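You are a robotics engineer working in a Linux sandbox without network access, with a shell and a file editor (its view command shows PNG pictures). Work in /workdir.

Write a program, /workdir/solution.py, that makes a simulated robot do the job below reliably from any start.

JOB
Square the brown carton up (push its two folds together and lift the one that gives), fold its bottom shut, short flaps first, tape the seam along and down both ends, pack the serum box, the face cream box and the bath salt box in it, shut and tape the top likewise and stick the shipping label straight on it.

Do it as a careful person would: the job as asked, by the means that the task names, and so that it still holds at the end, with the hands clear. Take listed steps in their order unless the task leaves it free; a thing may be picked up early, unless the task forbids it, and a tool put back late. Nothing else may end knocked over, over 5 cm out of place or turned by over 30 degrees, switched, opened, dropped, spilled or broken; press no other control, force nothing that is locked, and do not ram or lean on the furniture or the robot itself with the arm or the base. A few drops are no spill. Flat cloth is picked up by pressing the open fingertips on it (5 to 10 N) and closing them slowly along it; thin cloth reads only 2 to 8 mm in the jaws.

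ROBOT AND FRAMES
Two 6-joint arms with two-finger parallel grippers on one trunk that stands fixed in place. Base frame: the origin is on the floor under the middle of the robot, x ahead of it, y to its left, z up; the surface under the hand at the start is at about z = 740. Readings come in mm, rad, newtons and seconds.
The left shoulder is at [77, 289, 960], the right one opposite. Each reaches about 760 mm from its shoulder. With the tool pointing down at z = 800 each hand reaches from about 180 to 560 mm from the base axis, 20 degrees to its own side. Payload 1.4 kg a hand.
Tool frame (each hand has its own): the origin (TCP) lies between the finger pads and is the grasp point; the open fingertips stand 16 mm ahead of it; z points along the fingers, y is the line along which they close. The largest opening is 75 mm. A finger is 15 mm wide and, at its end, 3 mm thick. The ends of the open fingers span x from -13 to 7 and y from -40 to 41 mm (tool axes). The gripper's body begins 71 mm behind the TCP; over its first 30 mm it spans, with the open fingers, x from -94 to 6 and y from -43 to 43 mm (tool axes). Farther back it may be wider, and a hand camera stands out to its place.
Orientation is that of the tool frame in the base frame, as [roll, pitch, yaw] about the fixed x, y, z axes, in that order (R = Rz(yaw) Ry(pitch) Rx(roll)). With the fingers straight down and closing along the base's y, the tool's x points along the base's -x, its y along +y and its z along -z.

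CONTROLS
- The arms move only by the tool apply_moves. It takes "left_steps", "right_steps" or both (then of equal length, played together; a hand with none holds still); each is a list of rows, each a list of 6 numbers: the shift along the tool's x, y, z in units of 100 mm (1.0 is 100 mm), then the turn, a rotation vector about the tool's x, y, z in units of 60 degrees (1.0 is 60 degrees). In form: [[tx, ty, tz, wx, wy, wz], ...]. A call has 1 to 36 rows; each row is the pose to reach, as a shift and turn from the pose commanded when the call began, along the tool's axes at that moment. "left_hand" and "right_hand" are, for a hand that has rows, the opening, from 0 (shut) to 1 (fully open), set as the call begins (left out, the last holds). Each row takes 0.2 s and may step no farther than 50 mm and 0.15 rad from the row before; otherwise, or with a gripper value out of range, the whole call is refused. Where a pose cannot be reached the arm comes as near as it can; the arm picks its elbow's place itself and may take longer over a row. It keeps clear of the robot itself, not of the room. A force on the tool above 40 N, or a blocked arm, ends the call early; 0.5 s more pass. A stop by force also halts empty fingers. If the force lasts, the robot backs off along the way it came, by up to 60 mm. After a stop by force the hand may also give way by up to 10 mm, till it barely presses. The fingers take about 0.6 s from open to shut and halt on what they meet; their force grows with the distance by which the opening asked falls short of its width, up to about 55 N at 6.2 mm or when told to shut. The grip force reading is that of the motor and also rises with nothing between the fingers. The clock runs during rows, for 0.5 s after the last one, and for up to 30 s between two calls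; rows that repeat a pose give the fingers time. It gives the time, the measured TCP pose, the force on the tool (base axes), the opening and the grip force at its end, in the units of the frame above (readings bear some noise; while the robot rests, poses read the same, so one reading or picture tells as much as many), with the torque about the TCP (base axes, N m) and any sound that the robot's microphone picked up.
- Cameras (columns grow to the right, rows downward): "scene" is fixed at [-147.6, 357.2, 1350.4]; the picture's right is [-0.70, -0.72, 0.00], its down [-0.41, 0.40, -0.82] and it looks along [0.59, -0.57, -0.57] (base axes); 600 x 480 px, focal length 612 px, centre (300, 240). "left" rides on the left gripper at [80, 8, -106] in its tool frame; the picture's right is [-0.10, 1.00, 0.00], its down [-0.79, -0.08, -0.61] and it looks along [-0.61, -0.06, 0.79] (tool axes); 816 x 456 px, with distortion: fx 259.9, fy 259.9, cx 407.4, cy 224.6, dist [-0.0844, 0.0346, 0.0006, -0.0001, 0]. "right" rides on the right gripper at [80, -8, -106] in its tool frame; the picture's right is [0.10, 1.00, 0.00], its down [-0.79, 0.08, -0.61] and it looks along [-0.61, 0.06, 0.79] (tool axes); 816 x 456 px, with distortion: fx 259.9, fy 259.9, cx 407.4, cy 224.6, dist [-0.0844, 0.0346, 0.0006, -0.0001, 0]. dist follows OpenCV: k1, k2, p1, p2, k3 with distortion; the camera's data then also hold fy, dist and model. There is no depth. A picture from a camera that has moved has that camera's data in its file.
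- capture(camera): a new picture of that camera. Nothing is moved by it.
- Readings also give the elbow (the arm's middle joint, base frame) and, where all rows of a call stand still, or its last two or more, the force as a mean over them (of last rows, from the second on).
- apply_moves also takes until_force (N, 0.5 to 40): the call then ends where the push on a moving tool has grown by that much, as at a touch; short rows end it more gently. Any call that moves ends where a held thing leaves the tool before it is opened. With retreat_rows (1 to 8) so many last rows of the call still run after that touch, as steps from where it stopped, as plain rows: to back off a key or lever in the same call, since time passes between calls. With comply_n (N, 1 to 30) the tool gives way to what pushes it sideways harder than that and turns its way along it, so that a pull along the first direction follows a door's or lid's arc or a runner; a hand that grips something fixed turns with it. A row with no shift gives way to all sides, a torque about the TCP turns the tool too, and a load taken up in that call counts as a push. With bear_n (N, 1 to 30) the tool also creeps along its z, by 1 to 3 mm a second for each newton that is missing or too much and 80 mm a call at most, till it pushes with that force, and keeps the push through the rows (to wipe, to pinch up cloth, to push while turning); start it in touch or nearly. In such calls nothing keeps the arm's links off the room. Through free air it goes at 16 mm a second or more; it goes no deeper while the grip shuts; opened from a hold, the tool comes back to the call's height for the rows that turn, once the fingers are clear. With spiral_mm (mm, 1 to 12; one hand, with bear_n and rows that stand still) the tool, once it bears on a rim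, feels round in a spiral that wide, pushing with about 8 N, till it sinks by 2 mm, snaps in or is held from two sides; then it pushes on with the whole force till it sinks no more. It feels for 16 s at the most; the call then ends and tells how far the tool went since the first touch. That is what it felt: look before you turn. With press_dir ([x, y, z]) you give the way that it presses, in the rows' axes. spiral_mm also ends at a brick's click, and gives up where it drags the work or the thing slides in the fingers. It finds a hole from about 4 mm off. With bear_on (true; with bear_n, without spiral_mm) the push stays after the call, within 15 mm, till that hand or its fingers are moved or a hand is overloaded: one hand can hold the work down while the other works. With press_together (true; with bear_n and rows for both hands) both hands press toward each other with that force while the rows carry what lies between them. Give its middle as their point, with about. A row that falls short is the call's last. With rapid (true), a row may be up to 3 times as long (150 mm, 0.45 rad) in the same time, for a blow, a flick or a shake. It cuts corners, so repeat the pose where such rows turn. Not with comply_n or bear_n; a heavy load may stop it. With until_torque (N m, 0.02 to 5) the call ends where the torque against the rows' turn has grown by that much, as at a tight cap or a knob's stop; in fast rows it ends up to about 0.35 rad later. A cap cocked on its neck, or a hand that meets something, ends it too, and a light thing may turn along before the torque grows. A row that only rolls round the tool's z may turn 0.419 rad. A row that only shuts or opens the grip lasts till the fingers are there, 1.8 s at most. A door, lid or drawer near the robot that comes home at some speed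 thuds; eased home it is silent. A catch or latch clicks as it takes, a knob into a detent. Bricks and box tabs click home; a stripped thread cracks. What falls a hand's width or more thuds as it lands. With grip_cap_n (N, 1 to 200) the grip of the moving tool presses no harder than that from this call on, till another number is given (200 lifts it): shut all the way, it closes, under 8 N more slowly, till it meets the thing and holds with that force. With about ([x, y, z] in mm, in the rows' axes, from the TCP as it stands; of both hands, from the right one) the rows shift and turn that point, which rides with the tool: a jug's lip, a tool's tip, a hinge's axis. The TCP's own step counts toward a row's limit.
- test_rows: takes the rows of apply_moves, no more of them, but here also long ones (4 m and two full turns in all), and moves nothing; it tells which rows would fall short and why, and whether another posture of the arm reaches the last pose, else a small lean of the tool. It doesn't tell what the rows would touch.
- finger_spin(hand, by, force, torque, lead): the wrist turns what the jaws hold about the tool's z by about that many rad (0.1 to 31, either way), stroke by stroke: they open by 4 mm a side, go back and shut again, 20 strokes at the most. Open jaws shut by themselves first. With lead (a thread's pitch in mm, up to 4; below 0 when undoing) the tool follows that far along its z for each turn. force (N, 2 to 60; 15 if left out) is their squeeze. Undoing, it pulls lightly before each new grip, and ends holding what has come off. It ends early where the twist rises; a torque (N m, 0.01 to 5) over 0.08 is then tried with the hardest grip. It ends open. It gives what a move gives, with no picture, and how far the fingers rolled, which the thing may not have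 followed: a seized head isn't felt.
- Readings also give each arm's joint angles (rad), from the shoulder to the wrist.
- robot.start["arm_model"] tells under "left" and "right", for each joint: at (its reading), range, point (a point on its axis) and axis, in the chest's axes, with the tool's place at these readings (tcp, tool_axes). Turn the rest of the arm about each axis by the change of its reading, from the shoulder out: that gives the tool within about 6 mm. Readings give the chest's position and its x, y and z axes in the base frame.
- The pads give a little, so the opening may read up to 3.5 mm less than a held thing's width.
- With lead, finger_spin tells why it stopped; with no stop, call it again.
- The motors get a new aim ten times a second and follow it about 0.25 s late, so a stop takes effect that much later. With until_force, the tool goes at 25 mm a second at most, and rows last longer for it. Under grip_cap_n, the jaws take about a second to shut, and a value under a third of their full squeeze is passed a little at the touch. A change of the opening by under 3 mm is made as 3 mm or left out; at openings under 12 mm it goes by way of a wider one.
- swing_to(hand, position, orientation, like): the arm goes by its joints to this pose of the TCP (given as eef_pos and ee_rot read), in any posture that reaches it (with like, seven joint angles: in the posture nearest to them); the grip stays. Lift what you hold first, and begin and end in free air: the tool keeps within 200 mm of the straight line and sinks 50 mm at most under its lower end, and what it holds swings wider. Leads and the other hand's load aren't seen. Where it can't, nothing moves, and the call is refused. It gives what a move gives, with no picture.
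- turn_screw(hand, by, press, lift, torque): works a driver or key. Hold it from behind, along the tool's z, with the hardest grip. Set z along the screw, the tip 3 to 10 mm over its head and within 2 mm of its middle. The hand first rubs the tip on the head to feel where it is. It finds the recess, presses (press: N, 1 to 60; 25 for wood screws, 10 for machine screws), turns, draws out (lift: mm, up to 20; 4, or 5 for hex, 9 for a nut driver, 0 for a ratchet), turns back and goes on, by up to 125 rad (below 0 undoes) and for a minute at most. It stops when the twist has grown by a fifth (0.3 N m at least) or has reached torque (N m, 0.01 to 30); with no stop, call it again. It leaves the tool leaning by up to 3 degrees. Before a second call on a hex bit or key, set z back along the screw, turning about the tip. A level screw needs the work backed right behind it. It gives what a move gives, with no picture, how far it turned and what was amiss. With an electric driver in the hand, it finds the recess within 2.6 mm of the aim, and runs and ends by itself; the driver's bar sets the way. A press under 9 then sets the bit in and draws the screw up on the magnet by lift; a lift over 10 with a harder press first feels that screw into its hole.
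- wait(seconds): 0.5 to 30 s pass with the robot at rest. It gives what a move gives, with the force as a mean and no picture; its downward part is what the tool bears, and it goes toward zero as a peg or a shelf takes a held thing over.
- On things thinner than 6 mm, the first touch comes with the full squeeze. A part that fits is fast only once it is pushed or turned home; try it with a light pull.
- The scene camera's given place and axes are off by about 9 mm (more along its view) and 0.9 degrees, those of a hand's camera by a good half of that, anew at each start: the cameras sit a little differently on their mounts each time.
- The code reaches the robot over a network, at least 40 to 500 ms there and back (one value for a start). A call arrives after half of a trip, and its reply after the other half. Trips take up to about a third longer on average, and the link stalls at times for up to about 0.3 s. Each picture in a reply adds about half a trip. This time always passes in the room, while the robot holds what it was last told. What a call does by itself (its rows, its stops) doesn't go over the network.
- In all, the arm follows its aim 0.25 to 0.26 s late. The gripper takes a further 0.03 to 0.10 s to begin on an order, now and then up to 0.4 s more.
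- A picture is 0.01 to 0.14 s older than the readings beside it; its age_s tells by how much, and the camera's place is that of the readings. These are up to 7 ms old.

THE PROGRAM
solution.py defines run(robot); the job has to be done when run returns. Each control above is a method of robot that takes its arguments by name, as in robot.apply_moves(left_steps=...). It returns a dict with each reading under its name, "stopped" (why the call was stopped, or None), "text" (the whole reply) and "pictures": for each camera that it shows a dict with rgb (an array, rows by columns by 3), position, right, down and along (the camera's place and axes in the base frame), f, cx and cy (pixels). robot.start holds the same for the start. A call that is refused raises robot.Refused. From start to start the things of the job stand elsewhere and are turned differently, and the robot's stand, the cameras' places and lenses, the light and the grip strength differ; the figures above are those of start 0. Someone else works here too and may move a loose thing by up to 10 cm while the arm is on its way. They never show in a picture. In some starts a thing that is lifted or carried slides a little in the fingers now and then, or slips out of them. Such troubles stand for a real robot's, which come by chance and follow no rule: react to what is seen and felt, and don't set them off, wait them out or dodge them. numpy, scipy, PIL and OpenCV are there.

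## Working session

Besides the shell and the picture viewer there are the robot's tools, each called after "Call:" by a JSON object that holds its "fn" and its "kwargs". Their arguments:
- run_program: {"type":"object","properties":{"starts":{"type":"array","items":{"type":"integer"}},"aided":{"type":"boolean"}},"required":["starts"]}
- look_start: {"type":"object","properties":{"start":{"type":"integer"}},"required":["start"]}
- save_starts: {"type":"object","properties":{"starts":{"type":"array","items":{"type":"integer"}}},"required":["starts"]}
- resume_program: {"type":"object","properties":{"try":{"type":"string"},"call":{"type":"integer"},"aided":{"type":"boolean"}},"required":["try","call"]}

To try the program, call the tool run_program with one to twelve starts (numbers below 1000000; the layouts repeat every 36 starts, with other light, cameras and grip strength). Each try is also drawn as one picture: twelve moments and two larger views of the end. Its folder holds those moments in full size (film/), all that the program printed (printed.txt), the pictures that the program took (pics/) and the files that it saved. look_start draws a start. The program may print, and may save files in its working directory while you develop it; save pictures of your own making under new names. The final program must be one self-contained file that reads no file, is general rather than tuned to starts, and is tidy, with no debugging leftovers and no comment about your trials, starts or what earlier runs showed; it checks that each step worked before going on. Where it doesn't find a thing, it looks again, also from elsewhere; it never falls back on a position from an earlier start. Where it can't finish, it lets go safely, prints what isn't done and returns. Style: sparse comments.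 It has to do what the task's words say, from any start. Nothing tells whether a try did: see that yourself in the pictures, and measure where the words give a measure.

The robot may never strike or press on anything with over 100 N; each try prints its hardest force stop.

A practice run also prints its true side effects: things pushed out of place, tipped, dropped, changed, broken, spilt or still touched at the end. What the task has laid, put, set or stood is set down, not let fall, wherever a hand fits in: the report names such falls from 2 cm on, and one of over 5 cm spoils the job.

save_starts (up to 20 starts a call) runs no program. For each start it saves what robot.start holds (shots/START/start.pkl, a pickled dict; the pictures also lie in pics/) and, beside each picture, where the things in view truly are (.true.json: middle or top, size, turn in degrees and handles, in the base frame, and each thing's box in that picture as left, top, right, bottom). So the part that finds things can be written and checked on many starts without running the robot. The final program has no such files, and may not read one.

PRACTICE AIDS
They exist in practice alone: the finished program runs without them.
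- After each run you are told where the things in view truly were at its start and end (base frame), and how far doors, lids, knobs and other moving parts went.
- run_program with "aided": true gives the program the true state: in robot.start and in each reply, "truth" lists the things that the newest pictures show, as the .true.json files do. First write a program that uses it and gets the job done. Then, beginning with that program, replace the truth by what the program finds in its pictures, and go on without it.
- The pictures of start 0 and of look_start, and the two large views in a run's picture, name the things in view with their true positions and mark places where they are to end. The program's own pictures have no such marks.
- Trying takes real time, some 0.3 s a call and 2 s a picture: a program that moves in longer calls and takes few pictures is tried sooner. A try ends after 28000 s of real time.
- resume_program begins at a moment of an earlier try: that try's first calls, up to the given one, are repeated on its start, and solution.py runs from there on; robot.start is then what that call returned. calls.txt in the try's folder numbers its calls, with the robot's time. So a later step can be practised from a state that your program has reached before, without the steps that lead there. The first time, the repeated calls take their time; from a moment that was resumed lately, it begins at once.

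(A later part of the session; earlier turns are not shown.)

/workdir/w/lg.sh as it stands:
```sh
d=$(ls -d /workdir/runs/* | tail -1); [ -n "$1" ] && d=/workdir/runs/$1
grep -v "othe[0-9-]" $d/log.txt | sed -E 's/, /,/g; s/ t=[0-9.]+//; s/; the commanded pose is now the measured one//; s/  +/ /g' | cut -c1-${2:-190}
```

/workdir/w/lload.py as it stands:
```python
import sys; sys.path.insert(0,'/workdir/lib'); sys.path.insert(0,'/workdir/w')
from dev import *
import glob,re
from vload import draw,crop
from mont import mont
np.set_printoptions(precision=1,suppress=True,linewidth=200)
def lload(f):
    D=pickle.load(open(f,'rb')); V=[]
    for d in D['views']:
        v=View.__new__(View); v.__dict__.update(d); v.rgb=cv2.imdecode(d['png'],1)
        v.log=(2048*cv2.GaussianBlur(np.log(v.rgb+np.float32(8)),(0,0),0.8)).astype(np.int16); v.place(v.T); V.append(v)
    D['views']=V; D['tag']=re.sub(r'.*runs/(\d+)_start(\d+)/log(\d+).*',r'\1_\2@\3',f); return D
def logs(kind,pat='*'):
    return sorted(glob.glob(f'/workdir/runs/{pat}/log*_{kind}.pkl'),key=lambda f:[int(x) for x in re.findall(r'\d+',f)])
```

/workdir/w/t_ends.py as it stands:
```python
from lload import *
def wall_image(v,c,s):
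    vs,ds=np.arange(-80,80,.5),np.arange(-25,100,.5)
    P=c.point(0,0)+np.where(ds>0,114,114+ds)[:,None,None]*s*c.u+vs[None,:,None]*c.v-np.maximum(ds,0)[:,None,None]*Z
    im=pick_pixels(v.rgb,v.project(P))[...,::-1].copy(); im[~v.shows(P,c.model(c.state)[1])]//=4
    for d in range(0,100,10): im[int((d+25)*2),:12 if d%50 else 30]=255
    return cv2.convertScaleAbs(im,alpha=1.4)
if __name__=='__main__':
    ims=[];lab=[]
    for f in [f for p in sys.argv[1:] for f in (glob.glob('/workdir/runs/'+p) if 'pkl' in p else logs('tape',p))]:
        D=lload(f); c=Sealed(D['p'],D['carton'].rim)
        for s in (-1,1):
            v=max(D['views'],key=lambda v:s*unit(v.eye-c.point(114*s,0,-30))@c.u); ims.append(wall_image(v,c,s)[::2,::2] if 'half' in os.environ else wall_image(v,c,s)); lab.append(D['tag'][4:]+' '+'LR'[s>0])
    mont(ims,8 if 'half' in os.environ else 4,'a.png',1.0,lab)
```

Call:
{"fn": "resume_program", "kwargs": {"try": "080_start32", "call": 175, "aided": true}}

```text
start 32: the program ran to its end; ended at 500 s after 49 calls; force stops 0; side effects: none; picture: runs/088_start32/film.png
truly, at the start (base frame, mm): serum box middle [446.0, 137.0, 759.0], turned -79.0 degrees; brown carton inside top [510.0, -87.0, 818.0], turned -108.0 degrees; face cream box middle [520.0, 235.0, 760.0], turned -90.0 degrees; bath salt box middle [552.0, 143.0, 756.0], turned -25.0 degrees; shipping label middle [649.0, 160.0, 815.0], turned -90.0 degrees; brown carton back bottom flap middle [422.0, -216.0, 751.0], turned to 0.0 degrees (shut 90.0, open 0.0); brown carton front bottom flap middle [468.0, -73.0, 742.0], turned to 0.0 degrees (shut 90.0, open 0.0); brown carton left bottom flap middle [482.0, -41.0, 748.0], turned to 0.0 degrees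 (shut 90.0, open 0.0); brown carton right bottom flap middle [415.0, -251.0, 744.0], turned to -0.0 degrees (shut 90.0, open 0.0); brown carton back wall middle [506.0, -243.0, 751.0], turned to 178.0 degrees (shut 90.0, open 0.0); brown carton left wall middle [563.0, -67.0, 748.0], turned to 2.0 degrees (shut 90.0, open 0.0); brown carton right wall middle [496.0, -277.0, 744.0], turned to 2.0 degrees (shut 90.0, open 0.0); brown carton back top flap middle [591.0, -270.0, 751.0], turned to 0.0 degrees (shut 90.0, open 0.0); label feeder middle [675.0, 160.0, 777.0], turned -90.0 degrees; brown carton front top flap middle [637.0, -127.0, 742.0], turned to 0.0 degrees (shut 90.0, open 0.0); brown carton left top flap middle [644.0, -93.0, 748.0], turned to 0.0 degrees (shut 90.0, open 0.0)
truly, at the end (base frame, mm): brown carton middle [424.0, -256.0, 866.0], turned -41.0 degrees; serum box middle [384.0, 112.0, 759.0], turned 32.0 degrees; brown carton inside top [474.0, -198.0, 911.0], turned -41.0 degrees; face cream box middle [520.0, 235.0, 760.0], turned -90.0 degrees; bath salt box middle [502.0, 342.0, 756.0], turned -28.0 degrees; shipping label middle [649.0, 160.0, 815.0], turned -90.0 degrees; brown carton left bottom flap middle [419.0, -153.0, 911.0], turned to 92.9 degrees (shut 90.0, open 0.0); brown carton right bottom flap middle [533.0, -246.0, 912.0], turned to 91.6 degrees (shut 90.0, open 0.0); brown carton right wall middle [561.0, -272.0, 866.0], turned to 87.5 degrees (shut 90.0, open 0.0); brown carton back bottom flap middle [504.0, -172.0, 917.0], turned to 90.3 degrees (shut 90.0, open 0.0); brown carton left wall middle [391.0, -127.0, 866.0], turned to 87.5 degrees (shut 90.0, open 0.0); brown carton front bottom flap middle [449.0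, -227.0, 917.0], turned to 90.3 degrees (shut 90.0, open 0.0); brown carton back wall middle [529.0, -143.0, 866.0], turned to 92.5 degrees (shut 90.0, open 0.0); brown carton right top flap middle [561.0, -272.0, 782.0], turned to -0.0 degrees (shut 90.0, open 0.0); brown carton left top flap middle [392.0, -127.0, 782.0], turned to 1.3 degrees (shut 90.0, open 0.0); brown carton front top flap middle [424.0, -255.0, 778.0], turned to 0.7 degrees (shut 90.0, open 0.0)
truly, parts that move: brown carton back bottom flap turns from 90 (shut) to 0 (open) degrees: 0 at the start, 0 to 90.4 on the way, 90.3 at the end; brown carton front bottom flap turns from 90 (shut) to 0 (open) degrees: 0 at the start, 0 to 90.4 on the way, 90.3 at the end; brown carton left bottom flap turns from 90 (shut) to 0 (open) degrees: 0 at the start, 0 to 92.9 on the way, 92.9 at the end; brown carton right bottom flap turns from 90 (shut) to 0 (open) degrees: -0 at the start, -0 to 91.6 on the way, 91.6 at the end; brown carton back wall turns from 90 (shut) to 0 (open) degrees: 178 at the start, 90.5 to 178 on the way, 92.5 at the end; brown carton left wall turns from 90 (shut) to 0 (open) degrees: 2 at the start, 2 to 89.5 on the way, 87.5 at the end; brown carton right wall turns from 90 (shut) to 0 (open) degrees: 2 at the start, 2 to 89.5 on the way, 87.5 at the end; brown carton back top flap turns from 90 (shut) to 0 (open) degrees: 0 at the start, 0 to 1.3 on the way, 0.7 at the end
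calls 224 t 499.9 truth used | 0
```

```bash
cd /workdir; bash w/lg.sh; cd w; python t_ends.py '088_start32/log*_tape.pkl'; cp a.png b.png; python - <<'EOF'
import cv2,glob,numpy as np
S=sorted(glob.glob('/workdir/runs/088_start32/pics/*scene.png'))[-4:]
ims=[cv2.convertScaleAbs(cv2.resize(cv2.imread(f)[170:400,130:400],(320,273),interpolation=cv2.INTER_CUBIC),alpha=1.4) for f in S]
cv2.imwrite('a.png',np.vstack([np.hstack(ims),cv2.imread('b.png')]))
EOF
```

```text
 way right r:reac1.9,trun4.9,cart1.9,room6.4
[177] confirm [6,-7,0] 0.61 66 true [0,0,0]
[180] shifted | l p=[298,381,982] e=[-2,1,2]/0 W=[1,0,-2] o=0.0 | r p=[417,-106,957] e=[-3,-1,-1]/1 W=[1,0,-1] o=2.6
[185] track Carton [464,-210,-46,1,95,92,46,40] err [5,-3,0,-1,2,1,0,-2] 0.41 169 4
[188] track Carton [463,-210,-45,2,93,91,47,40] err [4,-3,0,0,0,0,0,-2] 0.42 345 4
[190] spot gun 50 [408,-620,29] err [5,-4,0] [0.62,42.0,0.49]
[192] gun gripped | l p=[299,379,980] e=[-1,-1,0]/0 W=[0,0,0] o=0.0 | r p=[374,-663,769] e=[5,-1,7]/1 W=[1,0,-1] o=21.8
 way left l:reac2.2,trun6.6,arm7.5,gun3.7,room7.1
 way left l:reac2.0,trun8.0,slop1.5,arm2.1,gun1.2,room6.7
[195] confirm [-4,1,0] 0.66 51 true [-4,3,0]
[196] halfway | l p=[412,-154,954] e=[3,1,4]/1 W=[-1,0,-8] o=74.9 | r p=[374,-662,848] e=[5,-1,6]/1 W=[0,0,0] o=21.8
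[197] held | l p=[408,-152,935] e=[-1,2,1]/1 W=[0,-1,-14] o=25.1 | r p=[374,-662,848] e=[5,-1,6]/1 W=[0,0,0] o=21.8
[199] roller 157 2 -71 beta 85 skew 1 0 F [0,0,1]
[200] roller 118 1 -67 beta 85 skew 1 0 F [-5,0,1]
[201] heard: rip roller 119 1 -19 beta 84 skew 1 0 F [-5,1,1]
[202] heard: rip,rip roller 39 -5 11 beta 87 skew 0 1 F [-1,1,-7]
[206] beside | l p=[477,-122,926] e=[1,1,-4]/0 W=[0,0,-12] o=0.0 | r p=[513,-250,1126] e=[0,0,-2]/1 W=[0,1,-7] o=21.8
[208] heard: rip,rip,rip,rip roller -145 0 -15 beta 37 skew 1 0 F [-1,-1,0]
[210] heard: rip roller -118 -12 -8 beta 33 skew -1 2 F [3,-1,0]
[211] heard: rip roller -112 -7 -72 beta 35 skew 0 1 F [5,1,-1]
 # 212 heard: snap
[212] heard: snap roller -164 1 29 beta 60 skew 1 0 F [0,-1,0]
[221] spot gun 50 [407,-625,30] err [6,-4,0] [0.68,44.0,0.49]
[224] track Sealed [471,-208,-42,0,90,90,90,90] err [3,-2,0,-2,-3,-2,0,0] 0.6 148 1
[224] TAPE [0.93,1.0,0.0]
```

View /workdir/w/a.png

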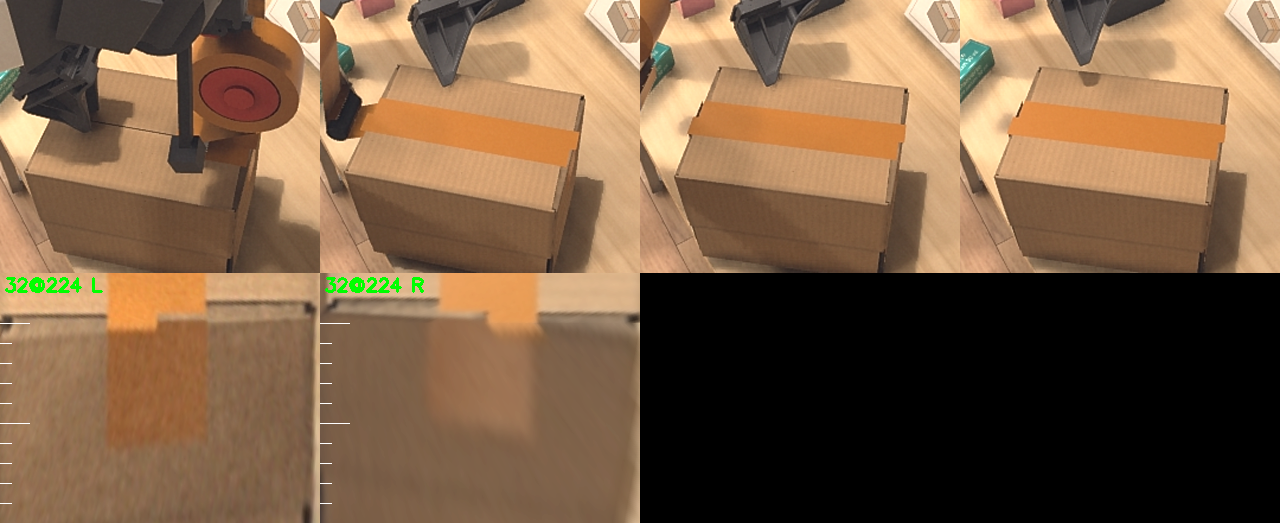

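```bash
cd /workdir; ls; wc -l lib/*.py
```

```text
lib
old
pics
runs
shots
solution.py
src
start0
w
   209 lib/a_geom.py
   197 lib/b2_cam.py
   245 lib/b3_find.py
   168 lib/b4_carton.py
   188 lib/b5_look.py
   333 lib/b_motion.py
   149 lib/c_flaps.py
   227 lib/d_tape.py
   139 lib/dev.py
   111 lib/f_turn.py
   165 lib/g_pack.py
   207 lib/h_square.py
    79 lib/i_label.py
    52 lib/j_job.py
  2469 total
```

```bash
cd /workdir; cat lib/j_job.py lib/dev.py; cat w/stub.py; cat solution.py
```

```text
from i_label import *


# ---------------------------------------------------------------- the job

class Job(Labeller):
    carried = None

    def pack_all(self):
        for name in PACKED:
            self.pack(name)

    def steps(self):
        return [("finding the things", self.survey),
                ("squaring the carton up", self.square_up),
                ("folding its bottom shut", self.fold_flaps),
                ("taping its bottom", self.tape),
                ("turning it upright", self.turn_over),
                ("packing the boxes", self.pack_all),
                ("folding its top shut", self.fold_flaps),
                ("taping its top", self.tape),
                ("sticking the label on", self.label)]

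    def tidy_up(self):
        """Sets down what the hands hold, puts the gun back and takes the hands away."""
        chores = [("setting the box down", lambda: self.carried and self.box_check(self.carried[1])),
                  ("laying the tape gun down", lambda: len(self.right.held) and (self.back_off(), self.drop_check())),
                  ("putting the tape gun back", lambda: hasattr(self, "gun_home") and self.return_gun()),
                  ("clearing the hands", lambda: self.travel(self.around(), **{h: resting_pose(h) for h in HANDS}))]
        return [name for name, chore in chores if not self.works(name, chore)]

    def works(self, name, step):
        try:
            trace('=====', name)  #D
            step()
            return True
        except (Failed, self.robot.Refused) as why:
            print(f"{name} failed: {why}")
            return False

    def run(self):
        steps = self.steps()
        while steps and self.works(*steps[0]):
            steps.pop(0)
        if steps:
            self.works("letting go", self.withdraw)
        undone = [name for name, _ in steps] + self.tidy_up()
        print("not done: " + ", ".join(undone) if undone else "done")


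def run(robot):
    Job(robot).run()
"""Development-only helpers: logging, truth comparison, dry runs."""
import sys, pickle, time, os, zlib
sys.path.insert(0,'/workdir/w')
from j_job import *
np.set_printoptions(precision=1,suppress=True,linewidth=200)
TRUE={"flat carton":("brown carton",0),"gun":("red tape gun",0),"label":("shipping label",90),**{n:(n,0) for n in SIZES}}
R1=lambda x: np.round(np.asarray(x,float),1).tolist()
R0=lambda x: np.round(np.asarray(x,float)).astype(int).tolist()
class Dev(Job):
    fallback=True; n=0; t=0; G=np.eye(4); truth={}; nview=0
    def __init__(s,robot):
        super().__init__(robot); s.all_truth={t['name']:t for t in robot.start.get('truth',[])}; s.t0=time.time()
    def logged(s,step=None):
        out,sys.stdout=sys.stdout,open('log.txt','w',buffering=1)
        try: (step or s.run)()
        except BaseException:
            import traceback; print(traceback.format_exc())
        finally: sys.stdout=out
        L=[l for l in open('log.txt').read().split('\n') if any(k in l for k in ('failed','RETRY','MOVED','AGAIN','done','Error'))]
        print(f'calls {s.n} t {s.t} truth used',open('log.txt').read().count('TRUTH USED'),*[l.strip()[:70] for l in L[-5:]],sep=' | ')
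    def resume(s,state):
        s.__dict__.update(pickle.load(open('/workdir/runs/'+state+'.pkl','rb'))); s.n=int(state.split('state')[1])
        s.robot.start['pictures']=pickle.load(open('/workdir/shots/%d/start.pkl'%(int(re.search(r'start(\d+)',state)[1])%36),'rb'))['pictures']
        for a in s.arms.values(): a.__dict__.setdefault('gripping',False)
        return s
    def call(s,name,**args):
        r=super().call(name,**args); s.n+=1; s.t=r.get('t',s.t)
        if r.get('truth'): s.truth={**s.truth,**{t['name']:t for t in r['truth']}}; s.all_truth.update(s.truth)
        extra=[l for l in r['text'].split('\n') if l and not l.startswith(('left_','right_','chest','t:','stops so far','stopped')) and 'allow a turn' not in l and name!='capture']
        extra=[e for e in extra if not e.startswith('heard: rip')]
        if r['stopped'] or extra: print('   #',s.n,r['stopped'] or '',*[e[:160] for e in extra],flush=True)
        return r
    def works(s,name,step):
        print(f'[{s.n}] t={s.t} real={time.time()-s.t0:.0f} cpu={time.process_time():.0f}',end=''); s.save(); return super().works(name,step)
    def save(s):
        if not isinstance(s,Dry): pickle.dump({k:v for k,v in s.__dict__.items() if k not in('robot',)},open(f'state{s.n}.pkl','wb'))
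    def look(s,*hands):
        s.truth={}; return super().look(*hands)
    def log(s,kind,views,**more):
        V=[]
        for v in views:
            d=copy.copy(v.__dict__); d['png']=cv2.imencode('.png',d.pop('rgb'))[1]; d.pop('log'); d.pop('free'); V.append(d)
        pickle.dump(dict(kind=kind,views=V,truth=s.truth,G=s.G,things=s.things(),places=s.places,carton=s.carton,**more),open(f'log{s.n}_{kind}.pkl','wb')); s.save()
    def true_place(s,name,truth=None):
        n,d=TRUE[name]; t=(truth or s.truth).get(n)
        if t: return np.r_[put(s.G,t['centre'])[:2],t['yaw']+d+bearing(s.G[:,0])]
    def surveyed(s,found,views):
        N=[n for n in found if s.true_place(n,s.all_truth) is not None and n!='gun' and is_sure(n,*found[n][1:])]
        if len(N)>1:
            A=np.array([s.true_place(n,s.all_truth)[:2] for n in N]); B=np.array([found[n][0][:2] for n in N]); a,b=A-A.mean(0),B-B.mean(0)
            th=np.degrees(np.arctan2((a[:,0]*b[:,1]-a[:,1]*b[:,0]).sum(),(a*b).sum()))
            s.G=pose(np.r_[B.mean(0),0],rot(Z,th))@pose(np.r_[-A.mean(0),0]); print('    gauge',R0(B.mean(0)-A.mean(0)),R1(th),'edge',s.edge)
        for n,f in found.items():
            t=s.true_place(n,s.all_truth); print('   ',n,R0(f[0]),None if t is None else R1(np.r_[(f[0]-t)[:2],wrap(f[0][2]-t[2],SHAPES[n].period)]),np.round(f[1:],2).tolist())
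        s.truth=s.all_truth; s.log('survey',views,edge=s.edge,clutter=s.clutter)
    def spotted(s,name,views,span,turn,p,marks,close=False):
        t=s.true_place(name); s.log('spot',views,name=name,span=span,turn=turn,p=p,marks=marks,true=t); e=None
        if t is not None: e=np.r_[(p-t)[:2],wrap(p[2]-t[2],SHAPES[name].period)]
        print(f'[{s.n}] spot',name,span,R0(p),'err',None if e is None else R0(e),np.round(marks,2).tolist(),flush=True)
        if s.fallback and not close and e is not None and (np.abs(e*[1,1,2]).max()>14 or not is_sure(name,*marks)) and np.abs(t-s.places[name])[:2].max()<span:
            print('    TRUTH USED'); return p-e,(1,99,1)
        return p,marks
    def true_carton(s,c=None):
        c=c or s.carton; T=s.truth; end='bottom' if c.rim>900 else 'top'
        fl={k:T.get(f'brown carton {k} {end} flap') for k in('left','right','front','back')}; fl={k:t for k,t in fl.items() if t}
        lg=[k for k in('front','back') if k in fl]; sh=[k for k in('left','right') if k in fl]
        if not lg or not sh or len(lg)+len(sh)<3: return None
        piv={k:put(s.G,t['pivot']) for k,t in fl.items()}; ax={k:spun(s.G,t['axis']) for k,t in fl.items()}
        mid=np.mean([piv[k] for k in (lg if len(lg)==2 else sh)],0)
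        u=unit(piv['left']-piv['right']) if len(sh)==2 else unit(ax[lg[0]]); u=u*np.sign(u@c.u); yaw=bearing(u); v=heading(yaw+90)
        lying=abs(ax[sh[0]][2])>.3; up=Z if lying else v
        w=unit(piv['front']-piv['back']) if len(lg)==2 else unit(ax[sh[0]]); w=w*np.sign(w@up); shear=np.degrees(np.arcsin(w@u))
        ang=dict(c.angle)
        for k in sh: ang['R' if (piv[k]-mid)@u>0 else 'L']=fl[k]['now']
        for k in lg: ang['B' if (piv[k]-mid)@up>0 else 'F']=fl[k]['now']
        if lying!=isinstance(c,Lying): print('    TRUE lying',lying); return None
        if lying: mid=mid+(50.5 if len(lg)==2 else 46.5)*v-76.7*w
        elif abs(mid[2]-c.rim)>12: print('    TRUE rim',mid[2]); return None
        return np.r_[mid[:2],yaw,shear,[ang[k] for k in 'LRFB']]
    def tracked(s,views,span,turn,fits):
        c,share,count=max(fits,key=lambda f:f[1]); p=c.state; t=s.true_carton(c); k=c
        for k in [f[0] for f in fits if t is None and type(f[0])!=type(c)][:1]: t=s.true_carton(k)
        s.log('track',views,span=span,turn=turn,p=p,marks=(share,count),true=t,found=c,kind_true=k)
        print(f'[{s.n}] t={s.t} track',type(c).__name__,R0(p),'err',None if t is None else R0(p-t),round(share,2),count,len(fits),flush=True)
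        if s.fallback and t is not None and (np.abs((p-t)*[1,1,2,2,.6,.6,.7,.7]).max()>14 or k is not c):
            print('    TRUTH USED'); return k.at(t),1,99
        return c,share,count
    def tape_seen(s,views,seam,ends):
        print(f'[{s.n}] TAPE',np.round([seam,*ends],2).tolist(),flush=True); s.log('tape',views,p=s.carton.state,true=None)
    def confirmed(s,views,p,share,count):
        t=s.true_carton(); s.log('confirm',views,p=p,marks=(share,count),true=t)
        print(f'[{s.n}] confirm',R0((p-s.carton.state)[:3]),round(share,2),count,'true',None if t is None else R0((t-s.carton.state)[:3]),flush=True)
    def show(s,tag=''):
        o=f'[{s.n}] t={s.t} {tag}'
        for h,a in s.arms.items():
            o+=f' | {h[0]} p={R0(a.at[:3,3])} e={R0(a.at[:3,3]-a.goal[:3,3])}/{np.degrees(apart(a.at,a.goal)[1]):.0f} W={R0(a.exerted())} o={a.opening}'
        print(o.replace(', ',','),flush=True)
    def roller(s,tag):
        c=s.carton; d=put(s.right.at,s.right.lever)-c.point(0,0); G=s.right.at@inv(s.grasp)
        print(f'[{s.n}] {tag} roller',round(d@c.u),round(d@c.v),round(d[2]),'beta',round(np.degrees(np.arctan2(-G[2,0],G[:3,0]@c.u))),'skew',round(np.degrees(np.arcsin(G[:3,2]@c.u))),round(np.degrees(np.arcsin(G[2,2]))),'F',R0(s.right.exerted()@np.c_[c.u,c.v,Z]),flush=True)
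class Stub:
    class Refused(Exception): pass
    def __init__(s): s.start=pickle.load(open('/workdir/shots/19/start.pkl','rb'))
class Dry(Dev):
    """no robot: the arms arrive where they're told and the things stay as believed"""
    quiet=True
    def call(s,name,**args):
        s.n+=1
        if name=='apply_moves':
            k=max(len(v) for kk,v in args.items() if kk.endswith('_steps')); s.t=round(s.t+k*.2+.9,1)
            for a in s.arms.values():
                a.q=a.aim; a.opening=a.width
            if s.right.width==0 and s.fake: s.right.opening=s.fake
            if s.left.width==0 and s.fake: s.left.opening=s.fake
        return {'stopped':None,'text':'heard: rip, snap','pictures':{}}
    fake=0
    def pick(s,hand,name,grasp): s.fake=SIZES[name][1]; super().pick(hand,name,grasp); s.fake=0
    def take_gun(s,*g): s.fake=22; super().take_gun(*g); s.fake=0
    def look(s,*hands): s.t+=.5*len(hands); s.nview+=len(hands); return []
    def spot(s,*a,**k): return True
    def glimpse(s,n,*h): s.look(*h); return True
    def track(s,*o,**k): s.sight(corners(*s.carton.bulk()[0],22),**k)
    def check_tape(s): s.track(rise=50,swings=(0,100)); s.taped=True; d=(s.right.goal@s.right.mount)[:3,3]-s.carton.point(0,0); print('    eye',R0([d@s.carton.u,d@s.carton.v,d[2]]))
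    def track_squared(s): s.track()
    def approach_carton(s,go,hands): go(); s.look(*hands)
    def find_label(s): s.sight(corners(*s.carton.bulk()[0],0),rise=70); s.label_place=np.r_[s.carton.point(0,37)[:2],s.carton.yaw]
    def show(s,tag=''): pass
    def roller(s,tag): pass
    def survey(s):
        D=pickle.load(open(f'/workdir/w/layout{s.layout}.pkl','rb')); s.places=dict(D['T']); s.edge=D['edge']; s.clutter=D['cl']
        s.places['label'][2]=wrap(s.places['label'][2],180)
        s.travel(UNSEEN,**{h:fk(h,SURVEY[-1]) for h in HANDS})
    def curve(s,*a,**k):
        Q,short=super().curve(*a,**k)
        if short>8: print('    CURVE short',round(float(short)),sys._getframe(2).f_code.co_name,sys._getframe(3).f_code.co_name,sys._getframe(4).f_code.co_name)
        return Q,short
if __name__=='__main__':
    for k in sys.argv[1:]:
        print('######## layout',k); j=Dry(Stub()); j.layout=k; j.run(); print('views',j.nview,'calls',j.n,'t',j.t)
import sys; sys.path.insert(0,'/workdir/lib')
from dev import *
def run(robot):
    Dev(robot).logged()
import sys; sys.path.insert(0,'/workdir/lib')
from dev import *
class E(Dev):
    k=0
    def roller(s,tag):
        super().roller(tag); s.k+=1
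        if s.k in (4,5,8): s.call('capture',camera='scene'); s.save()
    def persist(s,act,review,done=None,tries=4):
        if 'tape.' in act.__qualname__: act(); s.call('capture',camera='scene'); review(); return
        super().persist(act,review,done,tries)
def run(robot):
    j=E(robot).resume('080_start32/state175'); j.stand=STANDS[0]
    j.logged(j.tape)
```

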